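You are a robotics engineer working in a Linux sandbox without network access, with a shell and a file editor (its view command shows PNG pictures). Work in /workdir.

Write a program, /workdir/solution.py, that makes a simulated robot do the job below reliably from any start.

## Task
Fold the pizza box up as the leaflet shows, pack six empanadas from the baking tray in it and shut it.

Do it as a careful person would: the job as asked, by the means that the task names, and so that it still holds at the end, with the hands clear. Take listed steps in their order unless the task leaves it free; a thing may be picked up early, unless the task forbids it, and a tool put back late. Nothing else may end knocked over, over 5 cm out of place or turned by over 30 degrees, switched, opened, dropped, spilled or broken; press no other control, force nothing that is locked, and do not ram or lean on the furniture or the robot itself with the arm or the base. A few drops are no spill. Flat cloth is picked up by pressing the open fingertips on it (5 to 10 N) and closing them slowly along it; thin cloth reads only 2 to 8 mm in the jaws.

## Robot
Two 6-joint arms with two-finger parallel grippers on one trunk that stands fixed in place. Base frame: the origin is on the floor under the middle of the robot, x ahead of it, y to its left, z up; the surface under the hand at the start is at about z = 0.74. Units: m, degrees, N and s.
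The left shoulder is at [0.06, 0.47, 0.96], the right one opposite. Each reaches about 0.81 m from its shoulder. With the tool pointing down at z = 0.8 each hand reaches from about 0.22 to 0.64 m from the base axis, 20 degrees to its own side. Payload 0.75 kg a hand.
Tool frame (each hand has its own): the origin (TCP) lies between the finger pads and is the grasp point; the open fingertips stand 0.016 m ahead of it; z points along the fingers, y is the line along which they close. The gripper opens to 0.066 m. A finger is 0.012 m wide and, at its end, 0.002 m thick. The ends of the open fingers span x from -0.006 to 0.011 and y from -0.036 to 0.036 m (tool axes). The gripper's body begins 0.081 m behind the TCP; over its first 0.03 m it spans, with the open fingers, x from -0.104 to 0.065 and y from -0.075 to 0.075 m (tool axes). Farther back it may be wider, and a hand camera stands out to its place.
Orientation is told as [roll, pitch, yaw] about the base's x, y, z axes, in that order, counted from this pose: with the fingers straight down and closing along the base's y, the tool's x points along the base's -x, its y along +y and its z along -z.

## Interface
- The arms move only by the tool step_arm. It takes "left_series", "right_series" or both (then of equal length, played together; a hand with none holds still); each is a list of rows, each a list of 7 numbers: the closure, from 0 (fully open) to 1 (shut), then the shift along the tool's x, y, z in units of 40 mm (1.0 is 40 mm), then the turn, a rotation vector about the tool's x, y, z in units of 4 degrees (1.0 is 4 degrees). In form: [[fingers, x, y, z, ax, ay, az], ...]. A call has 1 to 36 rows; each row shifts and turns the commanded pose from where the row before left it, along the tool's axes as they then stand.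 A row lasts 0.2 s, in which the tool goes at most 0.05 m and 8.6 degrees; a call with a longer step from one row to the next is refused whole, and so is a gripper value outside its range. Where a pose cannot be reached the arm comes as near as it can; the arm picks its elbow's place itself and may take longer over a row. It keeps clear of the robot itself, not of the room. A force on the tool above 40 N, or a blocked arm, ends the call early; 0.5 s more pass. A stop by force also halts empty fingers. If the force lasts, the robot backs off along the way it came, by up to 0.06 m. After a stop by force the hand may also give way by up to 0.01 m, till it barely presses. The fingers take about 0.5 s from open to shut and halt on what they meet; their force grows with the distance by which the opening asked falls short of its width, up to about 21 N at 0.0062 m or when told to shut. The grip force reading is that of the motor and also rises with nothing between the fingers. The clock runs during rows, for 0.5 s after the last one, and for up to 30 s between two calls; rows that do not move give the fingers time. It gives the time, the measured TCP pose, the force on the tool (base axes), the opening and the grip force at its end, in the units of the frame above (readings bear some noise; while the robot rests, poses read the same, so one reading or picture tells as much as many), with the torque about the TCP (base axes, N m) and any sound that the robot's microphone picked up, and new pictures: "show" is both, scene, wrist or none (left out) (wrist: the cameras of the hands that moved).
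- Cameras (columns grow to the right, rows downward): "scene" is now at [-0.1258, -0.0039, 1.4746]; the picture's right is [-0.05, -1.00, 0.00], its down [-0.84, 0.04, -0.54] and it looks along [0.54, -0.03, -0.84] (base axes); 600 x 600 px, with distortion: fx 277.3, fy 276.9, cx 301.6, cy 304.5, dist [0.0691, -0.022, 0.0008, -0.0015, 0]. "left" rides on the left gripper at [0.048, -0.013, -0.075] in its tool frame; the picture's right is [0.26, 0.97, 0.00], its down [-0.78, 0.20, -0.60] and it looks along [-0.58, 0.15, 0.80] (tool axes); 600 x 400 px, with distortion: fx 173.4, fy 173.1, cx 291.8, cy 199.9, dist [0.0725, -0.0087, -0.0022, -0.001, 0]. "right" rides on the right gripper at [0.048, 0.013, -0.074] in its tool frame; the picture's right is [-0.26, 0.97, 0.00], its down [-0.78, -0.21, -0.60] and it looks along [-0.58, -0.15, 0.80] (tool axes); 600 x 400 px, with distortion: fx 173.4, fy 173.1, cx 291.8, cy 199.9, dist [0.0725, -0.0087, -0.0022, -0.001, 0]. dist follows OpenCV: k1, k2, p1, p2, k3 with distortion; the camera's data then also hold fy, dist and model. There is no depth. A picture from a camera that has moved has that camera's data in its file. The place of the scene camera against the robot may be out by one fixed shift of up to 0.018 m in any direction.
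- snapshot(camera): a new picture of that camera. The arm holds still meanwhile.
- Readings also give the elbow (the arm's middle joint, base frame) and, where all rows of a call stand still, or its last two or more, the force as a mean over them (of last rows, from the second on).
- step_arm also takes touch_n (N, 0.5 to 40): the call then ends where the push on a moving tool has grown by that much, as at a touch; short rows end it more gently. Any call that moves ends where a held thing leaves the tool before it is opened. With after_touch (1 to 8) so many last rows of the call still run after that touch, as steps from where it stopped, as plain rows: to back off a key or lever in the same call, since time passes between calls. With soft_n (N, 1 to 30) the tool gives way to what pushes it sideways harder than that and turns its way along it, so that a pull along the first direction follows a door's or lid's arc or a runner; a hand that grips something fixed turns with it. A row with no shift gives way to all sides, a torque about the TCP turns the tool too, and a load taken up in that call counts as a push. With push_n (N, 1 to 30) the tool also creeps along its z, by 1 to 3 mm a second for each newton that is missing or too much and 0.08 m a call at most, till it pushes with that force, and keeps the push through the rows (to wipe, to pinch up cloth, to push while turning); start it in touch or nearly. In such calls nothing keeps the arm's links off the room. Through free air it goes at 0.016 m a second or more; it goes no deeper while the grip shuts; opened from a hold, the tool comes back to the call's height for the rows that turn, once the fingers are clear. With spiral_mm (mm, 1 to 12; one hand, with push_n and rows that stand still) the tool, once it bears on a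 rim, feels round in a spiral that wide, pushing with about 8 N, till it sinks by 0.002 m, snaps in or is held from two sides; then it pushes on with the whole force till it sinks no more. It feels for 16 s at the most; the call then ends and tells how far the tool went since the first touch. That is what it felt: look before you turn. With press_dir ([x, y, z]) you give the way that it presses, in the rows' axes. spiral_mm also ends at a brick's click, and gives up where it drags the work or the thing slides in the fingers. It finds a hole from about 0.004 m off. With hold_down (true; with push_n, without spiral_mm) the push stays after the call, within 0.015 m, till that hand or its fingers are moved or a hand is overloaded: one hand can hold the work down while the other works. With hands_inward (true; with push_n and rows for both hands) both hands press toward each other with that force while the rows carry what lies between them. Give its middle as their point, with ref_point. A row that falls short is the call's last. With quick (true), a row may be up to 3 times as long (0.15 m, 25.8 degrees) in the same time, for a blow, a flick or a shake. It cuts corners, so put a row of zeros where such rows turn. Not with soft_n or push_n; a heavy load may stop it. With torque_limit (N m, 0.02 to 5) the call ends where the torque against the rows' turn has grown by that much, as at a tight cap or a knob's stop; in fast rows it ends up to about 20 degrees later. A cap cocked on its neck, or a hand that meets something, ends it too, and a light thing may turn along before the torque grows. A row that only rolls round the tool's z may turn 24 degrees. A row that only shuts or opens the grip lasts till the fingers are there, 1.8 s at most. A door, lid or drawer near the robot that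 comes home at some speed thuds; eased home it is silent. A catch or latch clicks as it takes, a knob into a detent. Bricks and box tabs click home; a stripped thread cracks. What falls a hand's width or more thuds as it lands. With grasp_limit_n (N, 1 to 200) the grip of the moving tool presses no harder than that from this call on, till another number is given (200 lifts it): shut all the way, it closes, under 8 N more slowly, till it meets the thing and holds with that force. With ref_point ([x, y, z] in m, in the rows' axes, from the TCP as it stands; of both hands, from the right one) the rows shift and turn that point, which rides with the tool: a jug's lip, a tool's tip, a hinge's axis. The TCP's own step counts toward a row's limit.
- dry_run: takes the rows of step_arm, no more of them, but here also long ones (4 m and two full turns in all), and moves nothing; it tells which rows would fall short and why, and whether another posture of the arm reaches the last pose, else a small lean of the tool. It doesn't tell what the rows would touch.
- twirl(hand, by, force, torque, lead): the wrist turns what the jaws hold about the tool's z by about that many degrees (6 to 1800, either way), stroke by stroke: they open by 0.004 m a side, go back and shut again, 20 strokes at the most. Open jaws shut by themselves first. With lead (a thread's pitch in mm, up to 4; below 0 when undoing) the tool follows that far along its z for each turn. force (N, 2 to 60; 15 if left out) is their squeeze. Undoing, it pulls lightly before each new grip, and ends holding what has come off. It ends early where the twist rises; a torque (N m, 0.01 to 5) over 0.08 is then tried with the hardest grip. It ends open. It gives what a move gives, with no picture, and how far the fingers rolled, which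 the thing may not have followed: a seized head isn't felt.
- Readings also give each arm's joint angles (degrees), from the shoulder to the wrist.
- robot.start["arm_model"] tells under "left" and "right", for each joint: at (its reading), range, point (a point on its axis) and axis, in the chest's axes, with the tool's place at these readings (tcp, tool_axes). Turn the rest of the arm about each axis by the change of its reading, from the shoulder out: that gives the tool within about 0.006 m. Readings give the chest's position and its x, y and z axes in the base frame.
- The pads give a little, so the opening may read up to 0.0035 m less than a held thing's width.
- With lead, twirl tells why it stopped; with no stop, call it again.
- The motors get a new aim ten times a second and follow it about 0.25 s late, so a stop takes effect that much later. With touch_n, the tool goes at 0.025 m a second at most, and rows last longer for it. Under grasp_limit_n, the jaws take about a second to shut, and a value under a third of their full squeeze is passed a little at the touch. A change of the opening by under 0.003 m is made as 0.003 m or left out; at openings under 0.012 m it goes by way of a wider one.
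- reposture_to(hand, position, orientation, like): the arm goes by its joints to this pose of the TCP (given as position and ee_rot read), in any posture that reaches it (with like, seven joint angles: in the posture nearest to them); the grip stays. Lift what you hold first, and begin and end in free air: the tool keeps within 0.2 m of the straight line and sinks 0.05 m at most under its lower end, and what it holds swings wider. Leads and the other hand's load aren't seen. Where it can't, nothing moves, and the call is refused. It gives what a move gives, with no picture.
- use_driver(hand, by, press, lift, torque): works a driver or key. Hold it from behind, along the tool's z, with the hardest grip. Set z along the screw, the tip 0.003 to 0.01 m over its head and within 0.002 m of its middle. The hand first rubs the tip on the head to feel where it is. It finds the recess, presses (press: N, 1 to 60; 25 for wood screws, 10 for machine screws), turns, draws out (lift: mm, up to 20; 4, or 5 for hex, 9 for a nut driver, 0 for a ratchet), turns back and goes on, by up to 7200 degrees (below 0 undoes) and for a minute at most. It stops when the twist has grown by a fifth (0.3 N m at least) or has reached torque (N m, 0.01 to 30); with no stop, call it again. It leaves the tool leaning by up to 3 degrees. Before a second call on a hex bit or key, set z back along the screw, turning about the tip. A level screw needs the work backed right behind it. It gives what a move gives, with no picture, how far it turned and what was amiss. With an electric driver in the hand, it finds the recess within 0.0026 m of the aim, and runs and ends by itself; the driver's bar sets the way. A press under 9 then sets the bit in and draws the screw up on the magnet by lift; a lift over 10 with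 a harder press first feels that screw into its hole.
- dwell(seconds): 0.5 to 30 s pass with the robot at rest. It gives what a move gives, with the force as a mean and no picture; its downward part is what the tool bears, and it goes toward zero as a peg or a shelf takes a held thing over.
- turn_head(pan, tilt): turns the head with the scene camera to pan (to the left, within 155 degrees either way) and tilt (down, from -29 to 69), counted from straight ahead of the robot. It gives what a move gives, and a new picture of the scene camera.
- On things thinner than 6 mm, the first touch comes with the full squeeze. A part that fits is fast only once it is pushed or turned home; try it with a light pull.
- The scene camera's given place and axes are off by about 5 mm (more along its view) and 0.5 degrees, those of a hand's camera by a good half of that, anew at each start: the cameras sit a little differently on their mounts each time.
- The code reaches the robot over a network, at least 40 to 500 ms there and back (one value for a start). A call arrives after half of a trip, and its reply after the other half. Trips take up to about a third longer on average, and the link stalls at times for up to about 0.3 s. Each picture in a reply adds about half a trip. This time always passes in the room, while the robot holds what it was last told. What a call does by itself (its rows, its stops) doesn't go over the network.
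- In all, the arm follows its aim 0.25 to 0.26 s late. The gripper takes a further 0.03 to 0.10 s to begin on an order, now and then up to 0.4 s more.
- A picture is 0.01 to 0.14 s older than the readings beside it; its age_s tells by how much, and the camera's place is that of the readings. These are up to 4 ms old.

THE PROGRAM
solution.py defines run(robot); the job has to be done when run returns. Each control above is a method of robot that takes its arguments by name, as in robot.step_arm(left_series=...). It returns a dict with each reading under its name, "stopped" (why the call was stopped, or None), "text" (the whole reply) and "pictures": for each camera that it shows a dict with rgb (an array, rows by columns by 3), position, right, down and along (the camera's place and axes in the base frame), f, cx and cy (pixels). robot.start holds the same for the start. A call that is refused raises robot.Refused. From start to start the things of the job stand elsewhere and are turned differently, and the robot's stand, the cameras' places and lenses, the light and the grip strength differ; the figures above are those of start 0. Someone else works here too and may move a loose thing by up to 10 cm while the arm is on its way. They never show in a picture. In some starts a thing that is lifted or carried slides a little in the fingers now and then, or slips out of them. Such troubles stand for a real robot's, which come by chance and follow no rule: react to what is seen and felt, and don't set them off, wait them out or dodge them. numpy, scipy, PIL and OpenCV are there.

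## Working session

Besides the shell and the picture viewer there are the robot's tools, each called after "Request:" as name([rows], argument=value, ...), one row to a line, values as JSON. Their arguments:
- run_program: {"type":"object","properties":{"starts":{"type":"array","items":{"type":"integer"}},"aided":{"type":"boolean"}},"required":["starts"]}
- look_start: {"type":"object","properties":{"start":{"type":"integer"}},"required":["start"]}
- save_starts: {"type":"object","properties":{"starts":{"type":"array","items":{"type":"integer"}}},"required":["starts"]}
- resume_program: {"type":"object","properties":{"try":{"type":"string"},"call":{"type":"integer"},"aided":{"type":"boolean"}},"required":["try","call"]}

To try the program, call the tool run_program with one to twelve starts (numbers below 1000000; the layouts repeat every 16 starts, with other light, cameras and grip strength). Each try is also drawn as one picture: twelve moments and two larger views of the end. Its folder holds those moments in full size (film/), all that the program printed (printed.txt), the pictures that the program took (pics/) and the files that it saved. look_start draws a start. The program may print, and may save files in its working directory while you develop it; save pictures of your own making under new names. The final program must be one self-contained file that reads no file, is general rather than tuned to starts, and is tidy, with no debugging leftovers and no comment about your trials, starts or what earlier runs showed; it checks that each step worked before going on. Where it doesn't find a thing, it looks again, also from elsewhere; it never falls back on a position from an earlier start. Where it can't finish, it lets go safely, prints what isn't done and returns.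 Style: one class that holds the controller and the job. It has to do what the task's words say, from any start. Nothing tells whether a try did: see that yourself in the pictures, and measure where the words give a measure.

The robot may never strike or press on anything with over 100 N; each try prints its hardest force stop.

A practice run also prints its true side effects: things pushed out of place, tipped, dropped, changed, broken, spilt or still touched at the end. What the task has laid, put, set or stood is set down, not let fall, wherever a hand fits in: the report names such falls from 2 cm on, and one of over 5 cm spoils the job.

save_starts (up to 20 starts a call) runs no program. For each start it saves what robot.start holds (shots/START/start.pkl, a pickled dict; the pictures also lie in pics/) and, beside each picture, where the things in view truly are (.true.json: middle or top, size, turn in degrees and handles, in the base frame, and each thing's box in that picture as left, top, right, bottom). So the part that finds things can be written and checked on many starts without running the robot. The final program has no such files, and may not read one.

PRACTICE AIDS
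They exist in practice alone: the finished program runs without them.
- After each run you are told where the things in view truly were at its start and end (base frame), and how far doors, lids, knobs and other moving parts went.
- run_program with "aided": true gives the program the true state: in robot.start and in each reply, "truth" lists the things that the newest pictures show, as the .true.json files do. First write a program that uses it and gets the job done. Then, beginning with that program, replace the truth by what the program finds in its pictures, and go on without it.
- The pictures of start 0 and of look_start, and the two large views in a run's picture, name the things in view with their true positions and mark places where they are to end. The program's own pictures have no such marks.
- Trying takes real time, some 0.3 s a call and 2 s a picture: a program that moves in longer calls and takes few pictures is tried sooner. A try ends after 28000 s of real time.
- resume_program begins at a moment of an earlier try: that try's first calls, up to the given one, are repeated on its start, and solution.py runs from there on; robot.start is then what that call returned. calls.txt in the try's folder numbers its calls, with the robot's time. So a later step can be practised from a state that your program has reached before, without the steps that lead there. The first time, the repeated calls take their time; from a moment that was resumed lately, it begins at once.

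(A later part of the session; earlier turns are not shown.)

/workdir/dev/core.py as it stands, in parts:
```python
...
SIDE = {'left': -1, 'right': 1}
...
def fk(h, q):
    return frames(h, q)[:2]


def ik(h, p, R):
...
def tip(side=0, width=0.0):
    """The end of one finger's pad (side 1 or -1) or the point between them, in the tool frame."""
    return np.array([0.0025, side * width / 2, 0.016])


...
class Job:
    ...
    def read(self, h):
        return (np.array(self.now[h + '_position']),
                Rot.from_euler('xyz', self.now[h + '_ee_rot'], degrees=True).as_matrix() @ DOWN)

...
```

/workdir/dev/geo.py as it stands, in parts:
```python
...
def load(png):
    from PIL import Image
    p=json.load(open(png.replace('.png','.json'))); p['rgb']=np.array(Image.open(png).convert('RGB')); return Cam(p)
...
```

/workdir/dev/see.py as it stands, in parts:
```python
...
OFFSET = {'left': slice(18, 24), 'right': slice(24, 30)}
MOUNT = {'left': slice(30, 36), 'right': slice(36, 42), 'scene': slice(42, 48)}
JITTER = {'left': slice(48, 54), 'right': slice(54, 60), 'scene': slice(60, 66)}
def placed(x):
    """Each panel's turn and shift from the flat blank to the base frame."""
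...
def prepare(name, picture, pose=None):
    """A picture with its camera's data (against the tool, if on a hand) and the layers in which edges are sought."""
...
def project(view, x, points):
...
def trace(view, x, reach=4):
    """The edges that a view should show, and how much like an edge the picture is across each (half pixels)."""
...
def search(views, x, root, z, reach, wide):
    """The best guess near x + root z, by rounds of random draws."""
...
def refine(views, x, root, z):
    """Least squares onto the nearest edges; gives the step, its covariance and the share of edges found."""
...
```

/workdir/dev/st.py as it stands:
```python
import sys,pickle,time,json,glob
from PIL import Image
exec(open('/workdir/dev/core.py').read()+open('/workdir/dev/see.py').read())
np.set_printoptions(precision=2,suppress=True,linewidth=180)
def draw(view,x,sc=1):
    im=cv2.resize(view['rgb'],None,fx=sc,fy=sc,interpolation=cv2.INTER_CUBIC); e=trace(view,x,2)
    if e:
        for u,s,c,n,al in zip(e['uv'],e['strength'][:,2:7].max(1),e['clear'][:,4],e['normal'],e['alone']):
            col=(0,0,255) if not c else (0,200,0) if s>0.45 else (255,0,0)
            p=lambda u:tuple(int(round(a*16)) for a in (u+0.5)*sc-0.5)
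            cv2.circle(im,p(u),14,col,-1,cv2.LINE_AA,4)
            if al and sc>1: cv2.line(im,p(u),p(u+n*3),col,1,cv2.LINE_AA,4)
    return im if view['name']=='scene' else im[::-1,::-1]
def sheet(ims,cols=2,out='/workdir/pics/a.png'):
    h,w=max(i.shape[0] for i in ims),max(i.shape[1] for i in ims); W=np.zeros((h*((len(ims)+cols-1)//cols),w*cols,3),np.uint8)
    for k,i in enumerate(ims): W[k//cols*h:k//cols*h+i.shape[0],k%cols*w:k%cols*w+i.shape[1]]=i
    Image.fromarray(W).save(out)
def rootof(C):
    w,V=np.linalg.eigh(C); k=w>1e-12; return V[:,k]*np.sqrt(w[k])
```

Request:
run_program(starts=[0,3,5,7,12,18], aided=true)

```text
start 0: the program crashed; ended at 209 s after 92 calls; force stops 0; side effects: none; picture: runs/071_start0/film.png
truly, at the start (base frame, m): pizza box middle [0.43, -0.1, 0.741], turned -180.0 degrees; empanada middle [0.49, 0.329, 0.757], turned -161.0 degrees; pizza box inside top [0.43, -0.102, 0.743], turned -180.0 degrees; empanada middle [0.427, 0.233, 0.757], turned 10.0 degrees; empanada middle [0.407, 0.307, 0.757], turned 21.0 degrees; empanada middle [0.51, 0.255, 0.757], turned 18.0 degrees; empanada middle [0.593, 0.277, 0.757], turned -168.0 degrees; empanada middle [0.574, 0.351, 0.757], turned 8.0 degrees; pizza box right side middle [0.299, -0.1, 0.741], turned to 0.0 degrees (shut 90.0, open 0.0); baking tray middle [0.5, 0.292, 0.746], turned -75.0 degrees; pizza box right front ear middle [0.299, 0.037, 0.741], turned to -0.0 degrees (shut 90.0, open 0.0); pizza box front wall middle [0.43, 0.036, 0.741], turned to -0.0 degrees (shut 90.0, open 0.0); pizza box wall top middle [0.43, 0.064, 0.741], turned to 0.0 degrees (shut 90.0, open 0.0); pizza box inner wall middle [0.43, 0.091, 0.741], turned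 to 0.0 degrees (shut 90.0, open 0.0); pizza box right back ear middle [0.299, -0.236, 0.741], turned to 0.0 degrees (shut 90.0, open 0.0); pizza box back wall middle [0.43, -0.237, 0.741], turned to -0.0 degrees (shut 90.0, open 0.0)
truly, at the end (base frame, m): pizza box middle [0.431, -0.099, 0.742], turned 180.0 degrees; pizza box inside top [0.431, -0.101, 0.743], turned 180.0 degrees; empanada middle [0.427, 0.233, 0.757], turned 10.0 degrees; empanada middle [0.51, 0.255, 0.757], turned 18.0 degrees; empanada middle [0.593, 0.277, 0.757], turned -168.0 degrees; empanada middle [0.574, 0.351, 0.757], turned 8.0 degrees; pizza box wall top middle [0.431, 0.065, 0.742], turned to -0.0 degrees (shut 90.0, open 0.0); pizza box inner wall middle [0.431, 0.092, 0.742], turned to 0.1 degrees (shut 90.0, open 0.0); pizza box front wall middle [0.431, 0.037, 0.742], turned to -0.0 degrees (shut 90.0, open 0.0); pizza box right front ear middle [0.3, 0.038, 0.742], turned to -0.0 degrees (shut 90.0, open 0.0); pizza box left front ear middle [0.562, 0.038, 0.742], turned to -0.0 degrees (shut 90.0, open 0.0); pizza box right side middle [0.3, -0.099, 0.742], turned to 0.0 degrees (shut 90.0, open 0.0); pizza box left side middle [0.562, -0.099, 0.742], turned to 0.0 degrees (shut 90.0, open 0.0); baking tray middle [0.5, 0.292, 0.746], turned -75.0 degrees; pizza box lid flap middle [0.431, -0.493, 0.741], turned to -0.0 degrees (shut 90.0, open 0.0); pizza box back wall middle [0.431, -0.236, 0.741], turned to 0.0 degrees (shut 90.0, open 0.0)
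truly, parts that move: pizza box right side turns from 90 (shut) to 0 (open) degrees: 0 at the start, 0 to 0 on the way, 0 at the end; pizza box right front ear turns from 90 (shut) to 0 (open) degrees: -0 at the start, -0 to -0 on the way, -0 at the end; pizza box front wall turns from 90 (shut) to 0 (open) degrees: -0 at the start, -0 to -0 on the way, -0 at the end; pizza box wall top turns from 90 (shut) to 0 (open) degrees: 0 at the start, 0 to 0 on the way, -0 at the end; pizza box inner wall turns from 90 (shut) to 0 (open) degrees: 0 at the start, 0 to 0.1 on the way, 0.1 at the end; pizza box right back ear turns from 90 (shut) to 0 (open) degrees: 0 at the start, 0 to 0 on the way, 0 at the end; pizza box back wall turns from 90 (shut) to 0 (open) degrees: -0 at the start, -0 to -0 on the way, 0 at the end; pizza box left side turns from 90 (shut) to 0 (open) degrees: 0 at the start, 0 to 0 on the way, 0 at the end
  >> ['left hand out of reach, approached as far as the arm can: row 1 (row 1: joint 2 at its end (1 is at the shoulder); short by 0.003 m and 0.0 degrees)']
Traceback (most recent call last):
  File "solution.py", line 277, in run
    s.go(h,at(P+Z*dz,R),rows=2); log.append((dz,s.read(h),s.force(h),s.width(h),s.now[h+'_grip_force']))
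    ~~~~^^^^^^^^^^^^^^^^^^^^^^^
  File "solution.py", line 207, in go
    return self.play({h: self.lay(h, poses, jaws, load, step, turn, rows)}, **options)
           ~~~~~~~~~^^^^^^^^^^^^^^^^^^^^^^^^^^^^^^^^^^^^^^^^^^^^^^^^^^^^^^^^^^^^^^^^^^
  File "solution.py", line 236, in play
    if 'out of reach' in s.now['text']: raise GiveUp('reach')
                                        ^^^^^^^^^^^^^^^^^^^^^
<run_path>.GiveUp: reach

start 3: the program ran to its end; ended at 220 s after 126 calls; force stops 0; side effects: none; picture: runs/071_start3/film.png
truly, at the start (base frame, m): pizza box middle [0.38, -0.05, 0.741], turned -180.0 degrees; empanada middle [0.501, 0.237, 0.757], turned -179.0 degrees; pizza box inside top [0.38, -0.052, 0.743], turned -180.0 degrees; empanada middle [0.416, 0.245, 0.757], turned -1.0 degrees; empanada middle [0.337, 0.328, 0.757], turned -8.0 degrees; empanada middle [0.33, 0.252, 0.757], turned 168.0 degrees; empanada middle [0.422, 0.32, 0.757], turned 178.0 degrees; empanada middle [0.508, 0.313, 0.757], turned 170.0 degrees; baking tray middle [0.419, 0.282, 0.746], turned 85.0 degrees; pizza box right side middle [0.249, -0.05, 0.741], turned to 0.0 degrees (shut 90.0, open 0.0); pizza box right front ear middle [0.249, 0.087, 0.741], turned to -0.0 degrees (shut 90.0, open 0.0); pizza box front wall middle [0.38, 0.086, 0.741], turned to -0.0 degrees (shut 90.0, open 0.0); pizza box wall top middle [0.38, 0.114, 0.741], turned to 0.0 degrees (shut 90.0, open 0.0); pizza box right back ear middle [0.249, -0.186, 0.741], turned to 0.0 degrees (shut 90.0, open 0.0); pizza box inner wall middle [0.38, 0.141, 0.741], turned to 0.0 degrees (shut 90.0, open 0.0); pizza box back wall middle [0.38, -0.187, 0.741], turned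 to -0.0 degrees (shut 90.0, open 0.0)
truly, at the end (base frame, m): pizza box middle [0.383, -0.053, 0.742], turned 180.0 degrees; empanada middle [0.501, 0.237, 0.757], turned -179.0 degrees; pizza box inside top [0.383, -0.055, 0.743], turned 180.0 degrees; empanada middle [0.416, 0.245, 0.757], turned -1.0 degrees; empanada middle [0.337, 0.328, 0.757], turned -8.0 degrees; empanada middle [0.33, 0.252, 0.757], turned 168.0 degrees; empanada middle [0.422, 0.32, 0.757], turned 178.0 degrees; empanada middle [0.508, 0.313, 0.757], turned 170.0 degrees; pizza box lid flap middle [0.38, -0.447, 0.741], turned to 0.0 degrees (shut 90.0, open 0.0); pizza box lid middle [0.381, -0.32, 0.741], turned to 0.0 degrees (shut 90.0, open 0.0); pizza box right lid wing middle [0.26, -0.323, 0.741], turned to 0.0 degrees (shut 90.0, open 0.0); pizza box left lid wing middle [0.503, -0.325, 0.742], turned to 0.0 degrees (shut 90.0, open 0.0); baking tray middle [0.419, 0.282, 0.746], turned 85.0 degrees; pizza box back wall middle [0.382, -0.189, 0.741], turned to -0.0 degrees (shut 90.0, open 0.0); pizza box right back ear middle [0.251, -0.188, 0.742], turned to 0.0 degrees (shut 90.0, open 0.0)
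truly, parts that move: pizza box right side turns from 90 (shut) to 0 (open) degrees: 0 at the start, 0 to 0 on the way, 0 at the end; pizza box right front ear turns from 90 (shut) to 0 (open) degrees: -0 at the start, -0 to -0 on the way, 0 at the end; pizza box front wall turns from 90 (shut) to 0 (open) degrees: -0 at the start, -0 to -0 on the way, -0 at the end; pizza box wall top turns from 90 (shut) to 0 (open) degrees: 0 at the start, -0.1 to 0 on the way, -0.1 at the end; pizza box right back ear turns from 90 (shut) to 0 (open) degrees: 0 at the start, 0 to 0 on the way, 0 at the end; pizza box inner wall turns from 90 (shut) to 0 (open) degrees: 0 at the start, 0 to 0.1 on the way, 0.1 at the end; pizza box back wall turns from 90 (shut) to 0 (open) degrees: -0 at the start, -0 to -0 on the way, -0 at the end; pizza box lid flap turns from 90 (shut) to 0 (open) degrees: 0 at the start, 0 to 0 on the way, 0 at the end
grip [23.3, 23.2] 219.5

start 5: the program ran to its end; ended at 224 s after 123 calls; force stops 0; side effects: none; picture: runs/071_start5/film.png
truly, at the start (base frame, m): pizza box middle [0.43, -0.1, 0.741], turned -180.0 degrees; empanada middle [0.523, 0.365, 0.757], turned -126.0 degrees; pizza box inside top [0.43, -0.102, 0.743], turned -180.0 degrees; empanada middle [0.408, 0.237, 0.757], turned -139.0 degrees; empanada middle [0.466, 0.416, 0.757], turned -137.0 degrees; empanada middle [0.351, 0.287, 0.757], turned 45.0 degrees; empanada middle [0.465, 0.301, 0.757], turned 52.0 degrees; empanada middle [0.409, 0.351, 0.757], turned -129.0 degrees; baking tray middle [0.437, 0.326, 0.746], turned 138.0 degrees; pizza box right front ear middle [0.299, 0.037, 0.741], turned to -0.0 degrees (shut 90.0, open 0.0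); pizza box right side middle [0.299, -0.1, 0.741], turned to 0.0 degrees (shut 90.0, open 0.0); pizza box front wall middle [0.43, 0.036, 0.741], turned to -0.0 degrees (shut 90.0, open 0.0); pizza box wall top middle [0.43, 0.064, 0.741], turned to 0.0 degrees (shut 90.0, open 0.0); pizza box inner wall middle [0.43, 0.091, 0.741], turned to 0.0 degrees (shut 90.0, open 0.0); pizza box right back ear middle [0.299, -0.236, 0.741], turned to 0.0 degrees (shut 90.0, open 0.0); pizza box left front ear middle [0.561, 0.037, 0.741], turned to -0.0 degrees (shut 90.0, open 0.0)
truly, at the end (base frame, m): pizza box middle [0.432, -0.1, 0.742], turned 180.0 degrees; empanada middle [0.523, 0.365, 0.757], turned -126.0 degrees; pizza box inside top [0.432, -0.102, 0.743], turned 180.0 degrees; empanada middle [0.408, 0.237, 0.757], turned -139.0 degrees; empanada middle [0.466, 0.416, 0.757], turned -137.0 degrees; empanada middle [0.351, 0.287, 0.757], turned 45.0 degrees; empanada middle [0.465, 0.301, 0.757], turned 52.0 degrees; empanada middle [0.409, 0.351, 0.757], turned -129.0 degrees; pizza box lid flap middle [0.431, -0.494, 0.741], turned to 0.0 degrees (shut 90.0, open 0.0); pizza box right lid wing middle [0.31, -0.37, 0.741], turned to 0.0 degrees (shut 90.0, open 0.0); pizza box lid middle [0.432, -0.367, 0.741], turned to 0.0 degrees (shut 90.0, open 0.0); baking tray middle [0.437, 0.326, 0.746], turned 138.0 degrees; pizza box left lid wing middle [0.553, -0.371, 0.741], turned to 0.0 degrees (shut 90.0, open 0.0); pizza box right back ear middle [0.301, -0.235, 0.742], turned to 0.0 degrees (shut 90.0, open 0.0); pizza box back wall middle [0.432, -0.236, 0.741], turned to -0.0 degrees (shut 90.0, open 0.0)
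truly, parts that move: pizza box right front ear turns from 90 (shut) to 0 (open) degrees: -0 at the start, -0 to -0 on the way, 0 at the end; pizza box right side turns from 90 (shut) to 0 (open) degrees: 0 at the start, 0 to 0 on the way, 0 at the end; pizza box front wall turns from 90 (shut) to 0 (open) degrees: -0 at the start, -0 to -0 on the way, 0 at the end; pizza box wall top turns from 90 (shut) to 0 (open) degrees: 0 at the start, -0.1 to 0 on the way, -0.1 at the end; pizza box inner wall turns from 90 (shut) to 0 (open) degrees: 0 at the start, 0 to 0.1 on the way, 0.1 at the end; pizza box right back ear turns from 90 (shut) to 0 (open) degrees: 0 at the start, 0 to 0 on the way, 0 at the end; pizza box left front ear turns from 90 (shut) to 0 (open) degrees: -0 at the start, -0 to -0 on the way, -0 at the end; pizza box lid flap turns from 90 (shut) to 0 (open) degrees: 0 at the start, 0 to 0 on the way, 0 at the end
grip [25.9, 25.7] 224.0

start 7: the program crashed; ended at 177 s after 86 calls; force stops 0; side effects: none; picture: runs/071_start7/film.png
truly, at the start (base frame, m): pizza box middle [0.38, -0.15, 0.741], turned -180.0 degrees; empanada middle [0.4, 0.216, 0.757], turned -8.0 degrees; pizza box inside top [0.38, -0.152, 0.743], turned -180.0 degrees; empanada middle [0.485, 0.199, 0.757], turned 174.0 degrees; empanada middle [0.5, 0.273, 0.757], turned 163.0 degrees; empanada middle [0.316, 0.233, 0.757], turned 161.0 degrees; empanada middle [0.331, 0.307, 0.757], turned -15.0 degrees; empanada middle [0.416, 0.29, 0.757], turned 171.0 degrees; pizza box front wall middle [0.38, -0.014, 0.741], turned to -0.0 degrees (shut 90.0, open 0.0); pizza box wall top middle [0.38, 0.014, 0.741], turned to 0.0 degrees (shut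 90.0, open 0.0); pizza box inner wall middle [0.38, 0.041, 0.741], turned to 0.0 degrees (shut 90.0, open 0.0); pizza box right front ear middle [0.249, -0.013, 0.741], turned to -0.0 degrees (shut 90.0, open 0.0); baking tray middle [0.408, 0.253, 0.746], turned 78.0 degrees; pizza box right side middle [0.249, -0.15, 0.741], turned to 0.0 degrees (shut 90.0, open 0.0); pizza box left front ear middle [0.511, -0.013, 0.741], turned to -0.0 degrees (shut 90.0, open 0.0); pizza box left side middle [0.511, -0.15, 0.741], turned to 0.0 degrees (shut 90.0, open 0.0)
truly, at the end (base frame, m): pizza box middle [0.382, -0.15, 0.742], turned 180.0 degrees; empanada middle [0.4, 0.216, 0.757], turned -8.0 degrees; pizza box inside top [0.382, -0.152, 0.743], turned 180.0 degrees; empanada middle [0.485, 0.199, 0.757], turned 174.0 degrees; empanada middle [0.5, 0.273, 0.757], turned 163.0 degrees; empanada middle [0.316, 0.233, 0.757], turned 161.0 degrees; empanada middle [0.331, 0.307, 0.757], turned -15.0 degrees; empanada middle [0.416, 0.29, 0.757], turned 171.0 degrees; pizza box inner wall middle [0.382, 0.042, 0.742], turned to 0.1 degrees (shut 90.0, open 0.0); pizza box wall top middle [0.382, 0.014, 0.742], turned to -0.1 degrees (shut 90.0, open 0.0); pizza box front wall middle [0.382, -0.014, 0.742], turned to -0.0 degrees (shut 90.0, open 0.0); pizza box right front ear middle [0.251, -0.012, 0.742], turned to -0.0 degrees (shut 90.0, open 0.0); pizza box left front ear middle [0.513, -0.013, 0.742], turned to -0.0 degrees (shut 90.0, open 0.0); pizza box right side middle [0.251, -0.15, 0.742], turned to 0.1 degrees (shut 90.0, open 0.0); baking tray middle [0.408, 0.253, 0.746], turned 78.0 degrees; pizza box left side middle [0.513, -0.15, 0.742], turned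 to 0.0 degrees (shut 90.0, open 0.0)
truly, parts that move: pizza box front wall turns from 90 (shut) to 0 (open) degrees: -0 at the start, -0 to -0 on the way, -0 at the end; pizza box wall top turns from 90 (shut) to 0 (open) degrees: 0 at the start, -0.1 to 0 on the way, -0.1 at the end; pizza box inner wall turns from 90 (shut) to 0 (open) degrees: 0 at the start, 0 to 0.1 on the way, 0.1 at the end; pizza box right front ear turns from 90 (shut) to 0 (open) degrees: -0 at the start, -0 to -0 on the way, -0 at the end; pizza box right side turns from 90 (shut) to 0 (open) degrees: 0 at the start, 0 to 0.1 on the way, 0.1 at the end; pizza box left front ear turns from 90 (shut) to 0 (open) degrees: -0 at the start, -0 to -0 on the way, -0 at the end; pizza box left side turns from 90 (shut) to 0 (open) degrees: 0 at the start, 0 to 0 on the way, 0 at the end; pizza box back wall turns from 90 (shut) to 0 (open) degrees: -0 at the start, -0 to 0.1 on the way, 0 at the end
Traceback (most recent call last):
  File "solution.py", line 274, in run
    travel(s,h,at(P+Z*0.05,R),jaws=0.0); ok=s.go(h,at(P+Z*0.022,R)); s.robot.dwell(seconds=0.5)
    ~~~~~~^^^^^^^^^^^^^^^^^^^^^^^^^^^^^
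  File "solution.py", line 259, in travel
    a,b=ik(h,*s.aim[h]),ik(h,*pose); n=int(abs(b-a).max()/0.11)+1
                                               ~^~
TypeError: unsupported operand type(s) for -: 'NoneType' and 'float'

start 12: the program ran to its end; ended at 218 s after 125 calls; force stops 0; side effects: none; picture: runs/071_start12/film.png
truly, at the start (base frame, m): pizza box middle [0.43, -0.1, 0.741], turned -180.0 degrees; empanada middle [0.446, 0.317, 0.757], turned -175.0 degrees; pizza box inside top [0.43, -0.102, 0.743], turned -180.0 degrees; empanada middle [0.448, 0.241, 0.757], turned 6.0 degrees; empanada middle [0.534, 0.244, 0.757], turned -172.0 degrees; empanada middle [0.363, 0.238, 0.757], turned 175.0 degrees; empanada middle [0.36, 0.314, 0.757], turned -1.0 degrees; empanada middle [0.532, 0.32, 0.757], turned 177.0 degrees; pizza box right front ear middle [0.299, 0.037, 0.741], turned to -0.0 degrees (shut 90.0, open 0.0); pizza box right side middle [0.299, -0.1, 0.741], turned to 0.0 degrees (shut 90.0, open 0.0); pizza box front wall middle [0.43, 0.036, 0.741], turned to -0.0 degrees (shut 90.0, open 0.0); pizza box wall top middle [0.43, 0.064, 0.741], turned to 0.0 degrees (shut 90.0, open 0.0); pizza box inner wall middle [0.43, 0.091, 0.741], turned to 0.0 degrees (shut 90.0, open 0.0); pizza box right back ear middle [0.299, -0.236, 0.741], turned to 0.0 degrees (shut 90.0, open 0.0); baking tray middle [0.447, 0.279, 0.746], turned 92.0 degrees; pizza box back wall middle [0.43, -0.237, 0.741], turned to -0.0 degrees (shut 90.0, open 0.0)
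truly, at the end (base frame, m): pizza box middle [0.432, -0.1, 0.742], turned 180.0 degrees; empanada middle [0.446, 0.317, 0.757], turned -175.0 degrees; pizza box inside top [0.432, -0.102, 0.743], turned 180.0 degrees; empanada middle [0.448, 0.241, 0.757], turned 6.0 degrees; empanada middle [0.534, 0.244, 0.757], turned -172.0 degrees; empanada middle [0.363, 0.238, 0.757], turned 175.0 degrees; empanada middle [0.36, 0.314, 0.757], turned -1.0 degrees; empanada middle [0.532, 0.32, 0.757], turned 177.0 degrees; pizza box lid flap middle [0.431, -0.494, 0.741], turned to 0.0 degrees (shut 90.0, open 0.0); pizza box right lid wing middle [0.31, -0.37, 0.742], turned to 0.0 degrees (shut 90.0, open 0.0); pizza box lid middle [0.431, -0.367, 0.741], turned to -0.0 degrees (shut 90.0, open 0.0); baking tray middle [0.447, 0.279, 0.746], turned 92.0 degrees; pizza box left lid wing middle [0.553, -0.371, 0.742], turned to 0.0 degrees (shut 90.0, open 0.0); pizza box right back ear middle [0.301, -0.235, 0.742], turned to 0.0 degrees (shut 90.0, open 0.0); pizza box back wall middle [0.431, -0.236, 0.741], turned to 0.0 degrees (shut 90.0, open 0.0)
truly, parts that move: pizza box right front ear turns from 90 (shut) to 0 (open) degrees: -0 at the start, -0 to -0 on the way, -0 at the end; pizza box right side turns from 90 (shut) to 0 (open) degrees: 0 at the start, 0 to 0 on the way, 0 at the end; pizza box front wall turns from 90 (shut) to 0 (open) degrees: -0 at the start, -0 to -0 on the way, 0 at the end; pizza box wall top turns from 90 (shut) to 0 (open) degrees: 0 at the start, -0.1 to 0 on the way, -0 at the end; pizza box inner wall turns from 90 (shut) to 0 (open) degrees: 0 at the start, 0 to 0.1 on the way, 0 at the end; pizza box right back ear turns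 from 90 (shut) to 0 (open) degrees: 0 at the start, 0 to 0 on the way, 0 at the end; pizza box back wall turns from 90 (shut) to 0 (open) degrees: -0 at the start, -0 to -0 on the way, 0 at the end; pizza box left front ear turns from 90 (shut) to 0 (open) degrees: -0 at the start, -0 to -0 on the way, 0 at the end
grip [18.4, 17.5] 218.1

start 18: the program ran to its end; ended at 213 s after 115 calls; force stops 1, the hardest at 40 N; side effects: none; picture: runs/071_start18/film.png
truly, at the start (base frame, m): pizza box middle [0.43, -0.1, 0.741], turned -180.0 degrees; empanada middle [0.496, 0.244, 0.757], turned -11.0 degrees; pizza box inside top [0.43, -0.102, 0.743], turned -180.0 degrees; empanada middle [0.579, 0.223, 0.757], turned 163.0 degrees; empanada middle [0.412, 0.265, 0.757], turned -19.0 degrees; empanada middle [0.514, 0.318, 0.757], turned 170.0 degrees; empanada middle [0.598, 0.297, 0.757], turned -21.0 degrees; empanada middle [0.431, 0.339, 0.757], turned -8.0 degrees; baking tray middle [0.505, 0.281, 0.746], turned -104.0 degrees; pizza box right front ear middle [0.299, 0.037, 0.741], turned to -0.0 degrees (shut 90.0, open 0.0); pizza box right side middle [0.299, -0.1, 0.741], turned to 0.0 degrees (shut 90.0, open 0.0); pizza box front wall middle [0.43, 0.036, 0.741], turned to -0.0 degrees (shut 90.0, open 0.0); pizza box wall top middle [0.43, 0.064, 0.741], turned to 0.0 degrees (shut 90.0, open 0.0); pizza box inner wall middle [0.43, 0.091, 0.741], turned to 0.0 degrees (shut 90.0, open 0.0); pizza box right back ear middle [0.299, -0.236, 0.741], turned to 0.0 degrees (shut 90.0, open 0.0); pizza box back wall middle [0.43, -0.237, 0.741], turned to -0.0 degrees (shut 90.0, open 0.0)
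truly, at the end (base frame, m): pizza box middle [0.43, -0.099, 0.742], turned -180.0 degrees; empanada middle [0.496, 0.244, 0.757], turned -11.0 degrees; pizza box inside top [0.43, -0.101, 0.743], turned -180.0 degrees; empanada middle [0.579, 0.223, 0.757], turned 163.0 degrees; empanada middle [0.412, 0.265, 0.757], turned -19.0 degrees; empanada middle [0.514, 0.318, 0.757], turned 170.0 degrees; empanada middle [0.598, 0.297, 0.757], turned -21.0 degrees; empanada middle [0.431, 0.339, 0.757], turned -8.0 degrees; pizza box lid flap middle [0.43, -0.493, 0.741], turned to 0.0 degrees (shut 90.0, open 0.0); pizza box right lid wing middle [0.309, -0.37, 0.742], turned to 0.0 degrees (shut 90.0, open 0.0); pizza box lid middle [0.43, -0.367, 0.741], turned to 0.0 degrees (shut 90.0, open 0.0); pizza box left lid wing middle [0.552, -0.37, 0.742], turned to 0.0 degrees (shut 90.0, open 0.0); pizza box right back ear middle [0.299, -0.235, 0.742], turned to 0.0 degrees (shut 90.0, open 0.0); baking tray middle [0.505, 0.281, 0.746], turned -104.0 degrees; pizza box back wall middle [0.43, -0.236, 0.741], turned to 0.0 degrees (shut 90.0, open 0.0)
truly, parts that move: pizza box right front ear turns from 90 (shut) to 0 (open) degrees: -0 at the start, -0 to -0 on the way, 0 at the end; pizza box right side turns from 90 (shut) to 0 (open) degrees: 0 at the start, 0 to 0 on the way, 0 at the end; pizza box front wall turns from 90 (shut) to 0 (open) degrees: -0 at the start, -0 to -0 on the way, -0 at the end; pizza box wall top turns from 90 (shut) to 0 (open) degrees: 0 at the start, 0 to 0 on the way, -0 at the end; pizza box inner wall turns from 90 (shut) to 0 (open) degrees: 0 at the start, 0 to 0 on the way, 0 at the end; pizza box right back ear turns from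 90 (shut) to 0 (open) degrees: 0 at the start, 0 to 0 on the way, 0 at the end; pizza box back wall turns from 90 (shut) to 0 (open) degrees: -0 at the start, -0 to -0 on the way, 0 at the end; pizza box left front ear turns from 90 (shut) to 0 (open) degrees: -0 at the start, -0 to -0 on the way, -0 at the end
  >> ['stopped in row 2 (left hand): the force on the tool passed its limit a']
grip [20.0, 18.8] 212.9
```

```bash
ls /workdir/runs | tail -7
```

```text
070_start0
071_start0
071_start12
071_start18
071_start3
071_start5
071_start7
```

```bash
cd /workdir; cat > dev/t1.py <<'E'
from st import *
def prior():
    sg=np.zeros(66); sg[:4]=0.012,0.012,0.015,0.001
    for h in SIDE: sg[OFFSET[h]]=np.radians([1.4,0.8,0.8,2.5,2.5,2.5]); sg[MOUNT[h]]=[0.002]*3+[0.004]*3
    return np.diag(sg**2)
def step(v,x,C,jit,wide=True):
    j=np.zeros(66); j[JITTER[v['name']]]=[jit]*3+[jit*5]*3
    root=rootof(C+np.diag(j**2)); z=np.zeros(root.shape[1])
    if wide: z=search([v],x,root,z,40,1.0); z=search([v],x,root,z,12,0.3)
    z,cov,n,m=refine([v],x,root,z)
    y=x+root@z; C=root@cov@root.T; C[48:]=0; C[:,48:]=0
    return y,C,n,m
out={}
for st in (3,5,12,18):
    D=pickle.load(open(f'../runs/071_start{st}/cal.pkl','rb')); tb=lambda T:np.array([t for t in T if t['name']=='pizza box'][0]['centre'][:2])
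    c0=tb(D['truth']); x=np.zeros(66); x[:2]=c0+[0.008,-0.006]; C=prior(); ims=[]; log=[]; moved=0; res=[]
    for d in D['data']:
        h=d['h']; v=prepare(h,d['pic'],d['pose'])
        if h=='left' and not moved: moved=1; C[:3,:3]+=np.diag([0.002,0.002,0.006])**2
        y,C2,n,m=step(v,x,C,0.001); ims.append(draw(v,y)); log.append('%d/%d'%(n,m)); res.append(np.r_[y[JITTER[h]][:3]*1000,np.degrees(y[JITTER[h]][3:])])
        if n>0.5*m: x,C=y,C2; x[48:]=0
    print(st,' '.join(log)); print('box',(x[:2]-c0)*1000,np.degrees(x[2]).round(2),(x[3]*1000).round(1),'jit',np.std(res,0))
    for h in SIDE: print(h,np.degrees(x[OFFSET[h]]),x[MOUNT[h]][:3]*1000,np.sqrt(np.diag(C)[MOUNT[h]])[:3]*1000,np.degrees(x[MOUNT[h]][3:]))
    for h,log in D['touch']:
        zs=[(fk(h,ik(h,*l[1])+x[OFFSET[h]])[0]+fk(h,ik(h,*l[1])+x[OFFSET[h]])[1]@tip())[2]*1000-743-x[3]*1000 for l in log]
        print('  touch',h[0],' '.join('%.1f/%.0f'%(z,l[2][2]) for z,l in zip(zs,log))[-62:])
    out[st]=x
    if st==12: sheet([ims[i] for i in (0,3,11,14)])
pickle.dump(out,open('cal.pkl','wb'))
E
cd dev; python3 t1.py
```

```text
3 221/265 190/258 178/236 131/218 85/98 159/194 77/121 139/182 101/125 214/286 191/247 210/285 187/244 142/193 95/162 98/143 163/253 210/291 101/157 146/233 189/239 204/257
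box [ 6.29 -0.22] -0.28 0.2 jit [0.46 0.3  0.31 0.06 0.13 0.07]
left [-0.06 -0.45  0.34 -1.1  -2.69 -0.76] [ 1.39  1.45 -0.3 ] [0.43 0.5  0.65] [ 0.01  0.12 -0.02]
right [-1.92  0.06 -0.29  4.56 -0.31  1.34] [0.39 1.53 2.17] [0.42 0.49 0.59] [-0.01 -0.15 -0.  ]
  touch r 25.0/4 21.6/4 16.5/4 12.4/3 9.5/3 4.3/3 0.7/3 -0.8/10
  touch r 27.1/4 23.0/4 18.4/4 15.3/5 11.6/5 6.9/6 3.3/6 0.8/6 -0.3/11
  touch r 20.3/4 17.8/3 14.2/3 9.8/3 6.0/4 2.6/4
  touch r 25.0/3 20.8/3 16.8/2 12.0/4 9.9/3 5.2/4 -0.1/4 -0.3/10
  touch l 22.4/3 18.4/3 14.2/3 10.0/3 7.0/4 2.6/3 0.8/8 0.7/13
  touch l 18.2/3 14.2/3 10.4/2 5.4/3 2.6/3 1.0/8 0.8/13
  touch l 19.1/4 16.2/4 12.0/4 8.6/5 4.8/4 1.6/5 1.2/11 1.1/16
  touch l 23.1/3 19.0/4 15.2/4 10.1/4 6.3/3 2.0/4 0.9/8 0.8/13
5 209/262 197/250 165/214 155/194 80/104 147/177 73/115 140/176 89/115 121/154 182/237 224/264 208/263 140/186 110/176 106/148 188/250 187/259 101/154 175/244 201/242 220/255
box [ 8.25 -1.85] 0.02 0.4 jit [0.53 0.37 0.54 0.1  0.1  0.11]
left [ 0.68 -0.26 -0.28 -2.67 -1.05  0.17] [ 0.88  0.12 -5.43] [0.44 0.51 0.65] [ 0.11  0.12 -0.  ]
right [ 0.1   0.02  0.1  -0.73 -2.35 -3.26] [-6.56  2.01  3.89] [0.43 0.49 0.62] [-0.15 -0.01 -0.07]
  touch r 24.5/4 19.2/2 15.2/3 11.3/4 7.1/3 2.8/4 -0.5/6 -0.6/12
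  touch r 20.1/4 15.6/4 11.9/4 7.5/4 4.0/4 0.3/6 0.0/11
  touch r 21.9/4 17.9/3 13.7/4 9.1/4 5.3/4 1.3/4 -0.2/6
  touch r 24.3/5 18.8/3 15.3/3 11.8/3 7.3/3 2.8/3 -0.6/5 -0.7/13
  touch l 25.1/3 20.9/3 16.6/3 12.6/3 8.4/4 5.1/4 1.5/5 1.5/10
  touch l 21.3/3 16.5/-0 16.0/3 13.0/3
  touch l 27.0/4 24.1/3 20.8/4 15.3/4 12.2/5 8.3/5 5.0/4 2.3/7 2.3/10
  touch l 26.2/3 20.9/3 17.8/3 13.8/4 9.3/3 6.2/4 1.4/4 1.5/10
12 186/265 193/271 139/231 142/210 78/111 143/225 75/123 120/174 104/132 172/278 159/262 233/272 228/277 133/181 114/182 99/140 191/250 178/246 99/153 185/284 191/251 196/249
box [-1.22  4.91] 0.75 0.4 jit [0.55 0.32 0.53 0.1  0.12 0.14]
left [ 2.67 -0.56  0.8  -4.77  2.55 -2.93] [ 2.3  -0.02 -1.99] [0.44 0.52 0.61] [-0.14  0.03 -0.03]
right [-0.25 -0.15 -0.23  3.02 -0.33  1.91] [-1.13 -1.22  0.71] [0.44 0.51 0.61] [ 0.   -0.17  0.03]
  touch r 25.2/3 20.7/3 16.6/3 13.1/4 8.7/4 5.1/4 0.7/4 0.4/10
  touch r 27.6/4 23.2/5 18.1/4 14.6/6 11.6/5 7.6/5 4.6/5 1.2/6 1.0/10
  touch r 23.2/3 18.5/4 14.2/4 10.4/4 7.2/3 3.1/4 0.4/7
  touch r 26.8/3 21.5/2 16.9/3 13.2/3 9.3/3 4.6/4 0.5/4 0.4/12
  touch l 24.0/3 19.0/4 16.0/3 11.4/3 6.7/3 3.2/3 0.7/5 0.5/11
  touch l 34.8/8 29.8/7 26.2/6 23.3/7
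  touch l 27.6/3 24.3/4 19.4/4 15.9/5 12.6/4 9.2/6 6.9/4 3.2/5 0.9/8
  touch l 24.8/3 20.3/3 16.6/4 12.4/3 9.2/3 4.5/3 0.8/4 0.5/9
18 197/265 210/277 170/225 149/205 88/117 162/220 84/120 125/154 99/125 166/242 182/258 217/275 179/227 152/183 96/158 101/140 230/306 240/294 86/143 177/216 174/219 215/268
box [-0.86  3.03] -0.27 0.7 jit [0.37 0.22 0.59 0.11 0.15 0.1 ]
left [-0.72  0.04  0.4   3.18  0.57  2.93] [-0.78 -1.23  1.92] [0.43 0.48 0.6 ] [-0.15  0.17  0.04]
right [-0.11 -0.   -0.41  0.96  0.9  -0.14] [0.07 0.34 1.71] [0.41 0.5  0.58] [-0.17  0.01 -0.01]
  touch r 24.5/4 20.4/4 15.5/4 12.4/2 8.3/3 3.2/4 0.3/5 0.2/12
  touch r 26.3/4 21.1/4 16.2/5 12.1/4 9.0/4 6.3/5 2.4/4 0.7/8
  touch r 25.1/3 21.3/4 17.1/4 12.8/3 9.4/4 6.0/4 2.0/4 0.1/8
  touch r 24.4/4 20.4/3 16.1/4 12.7/3 7.9/3 4.3/3 0.2/5 0.1/11
  touch l 20.6/3 16.4/4 12.5/3 8.9/4 4.6/3 0.6/5 0.5/10
  touch l 36.3/-0 18.7/-0 24.1/3 23.6/5
  touch l 22.0/3 17.9/4 14.1/4 9.2/4
  touch l 26.5/3 22.0/2 18.2/3 15.0/4
```

View /workdir/pics/a.png

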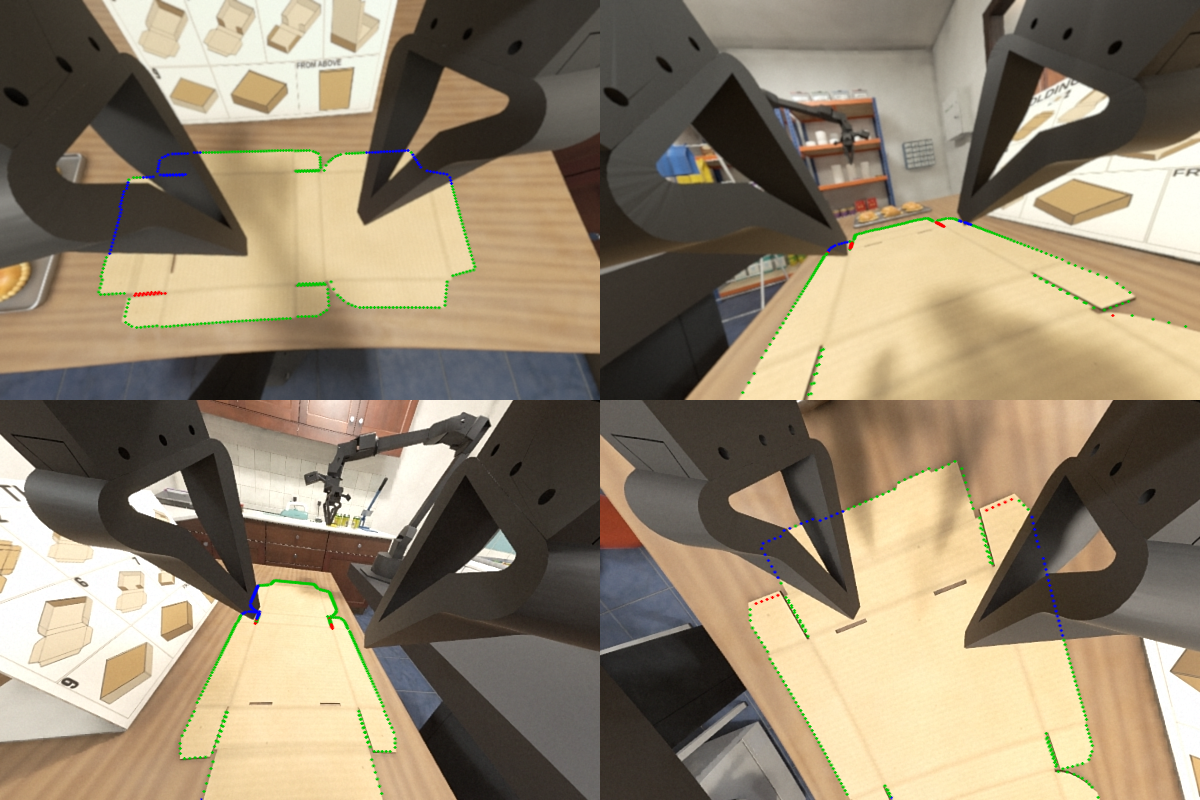

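```bash
cd /workdir; cat > dev/t3.py <<'E'
exec(open('t1.py').read().split('out={}')[0])
cal=pickle.load(open('cal.pkl','rb')); acc={}
for st in (3,5,12,18):
    D=pickle.load(open(f'../runs/071_start{st}/cal.pkl','rb')); x=cal[st]
    for d in D['data']:
        v=prepare(d['h'],d['pic'],d['pose']); C=np.zeros((66,66)); C[:3,:3]=np.diag([.002,.002,.005])**2
        y,_,n,m=step(v,x,C,0.001,False); e=trace(v,y,8); R,t=placed(y)
        for i in range(len(e['uv'])):
            if not e['clear'][i].all(): continue
            k=np.argmin(np.linalg.norm(SPOT[:,:2]-e['spots'][i,:2],axis=1)+(OWNER!=e['owner'][i])); o=OUT[k]
            P=R[0]@e['spots'][i]+t[0]; u=project(v,y,np.array([P,P+R[0]@o*0.001])); pm=(u[1]-u[0])@e['normal'][i]
            if pm<0.6: continue
            ks=np.arange(-8,8.1,.5); s=e['strength'][i]*np.exp(-0.5*(ks/pm/5)**2); j=np.argmax(s)
            if s[j]<0.5: continue
            nm=NAMES[e['owner'][i]]; nm=nm if isinstance(nm,str) else nm[0]; sx=np.sign(SPOT[k,0])
            acc.setdefault((nm,round(o[0]*sx,2)+0,round(o[1],2)+0,SPOT[k,1]>0.216),[]).append((ks[j]/pm,e['spots'][i,2]>0,abs(SPOT[k,0]),SPOT[k,1]))
for k,v in sorted(acc.items()):
    v=np.array(v); top=v[:,1]>0; q=lambda a:'%4d %s'%(len(a),np.percentile(a,[25,50,75]).round(1)) if len(a) else ''
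    w=v[:,2] if abs(k[2])>0.7 else v[:,3]; lo=w<np.median(w)
    print(k[:3],int(k[3]),'top',q(v[top,0]),'| bottom',q(v[~top,0]),'| lo/hi %.1f %.1f'%(np.median(v[lo,0]) if lo.any() else 0,np.median(v[~lo,0])))
E
cd dev; python3 t3.py
```

```text
('back', np.float64(1.0), np.float64(0.0)) 0 top  333 [0.  0.7 1.3] | bottom  122 [-0.3  0.   0.5] | lo/hi 0.5 0.5
('back ear', np.float64(-1.0), np.float64(0.0)) 0 top  136 [-1.  -0.8 -0.6] | bottom  372 [-1.7 -1.   0. ] | lo/hi -0.9 -0.9
('back ear', np.float64(0.0), np.float64(-1.0)) 0 top  139 [-0.6  0.   0. ] | bottom   48 [-0.8  0.   0. ] | lo/hi 0.0 0.0
('back ear', np.float64(0.87), np.float64(-0.5)) 0 top  114 [-0.8 -0.6  0. ] | bottom   14 [-0.7 -0.7 -0.6] | lo/hi 0.0 -0.7
('back ear', np.float64(1.0), np.float64(0.0)) 0 top  185 [-0.4  0.   0. ] | bottom  | lo/hi 0.0 0.0
('flap', np.float64(0.0), np.float64(-1.0)) 0 top  114 [0. 0. 0.] | bottom  | lo/hi 0.0 0.0
('flap', np.float64(0.97), np.float64(-0.25)) 0 top  176 [0.  0.  0.6] | bottom    4 [0.6 0.8 0.8] | lo/hi 0.0 0.6
('front', np.float64(1.0), np.float64(0.0)) 0 top  361 [1.  1.6 2.3] | bottom   82 [0.4 0.8 2. ] | lo/hi 1.6 1.6
('front ear', np.float64(-1.0), np.float64(0.0)) 0 top  104 [0.  0.  0.4] | bottom  469 [-1.6 -0.6  0. ] | lo/hi 0.0 -0.6
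('front ear', np.float64(0.0), np.float64(1.0)) 0 top  132 [3.3 3.6 3.9] | bottom  189 [2.5 2.8 3.1] | lo/hi 3.1 3.1
('front ear', np.float64(0.87), np.float64(0.5)) 0 top  144 [0.7 1.2 1.5] | bottom   10 [1.1 1.3 1.7] | lo/hi 0.9 1.4
('front ear', np.float64(1.0), np.float64(0.0)) 0 top  222 [0. 0. 0.] | bottom    6 [0.1 0.2 0.2] | lo/hi 0.0 0.0
('inner', np.float64(0.0), np.float64(1.0)) 0 top  267 [0.  0.  0.4] | bottom  342 [0. 0. 0.] | lo/hi 0.0 0.0
('inner', np.float64(0.0), np.float64(1.0)) 1 top  148 [-0.7 -0.5 -0.3] | bottom  181 [-0.7 -0.5 -0.5] | lo/hi -0.5 -0.5
('inner', np.float64(1.0), np.float64(0.02)) 0 top  355 [-1.5 -0.8 -0.5] | bottom   69 [-2.6 -2.  -1.3] | lo/hi -0.6 -1.4
('side', np.float64(1.0), np.float64(0.0)) 0 top 1368 [0. 0. 0.] | bottom   19 [-0.9 -0.3  0. ] | lo/hi 0.0 0.0
('wing', np.float64(0.18), np.float64(0.98)) 0 top   15 [2.4 3.2 4.1] | bottom   26 [1.2 2.9 3.9] | lo/hi 3.6 2.0
('wing', np.float64(0.35), np.float64(-0.94)) 0 top  189 [0.4 0.6 0.7] | bottom    6 [-0.1  0.1  0.3] | lo/hi 0.7 0.5
('wing', np.float64(0.45), np.float64(0.89)) 0 top   19 [0.9 1.7 2.2] | bottom   26 [-0.6  1.2  2.1] | lo/hi 1.9 1.1
('wing', np.float64(0.75), np.float64(0.66)) 0 top   81 [-0.8  0.   0. ] | bottom   57 [-2.1 -1.4 -0.8] | lo/hi -1.3 0.0
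('wing', np.float64(0.93), np.float64(0.36)) 0 top   69 [-1.1 -0.7  0. ] | bottom   51 [-1.9 -1.4 -0.9] | lo/hi -0.4 -1.3
('wing', np.float64(1.0), np.float64(0.0)) 0 top  789 [0. 0. 0.] | bottom  183 [0. 0. 0.] | lo/hi 0.0 0.0
```

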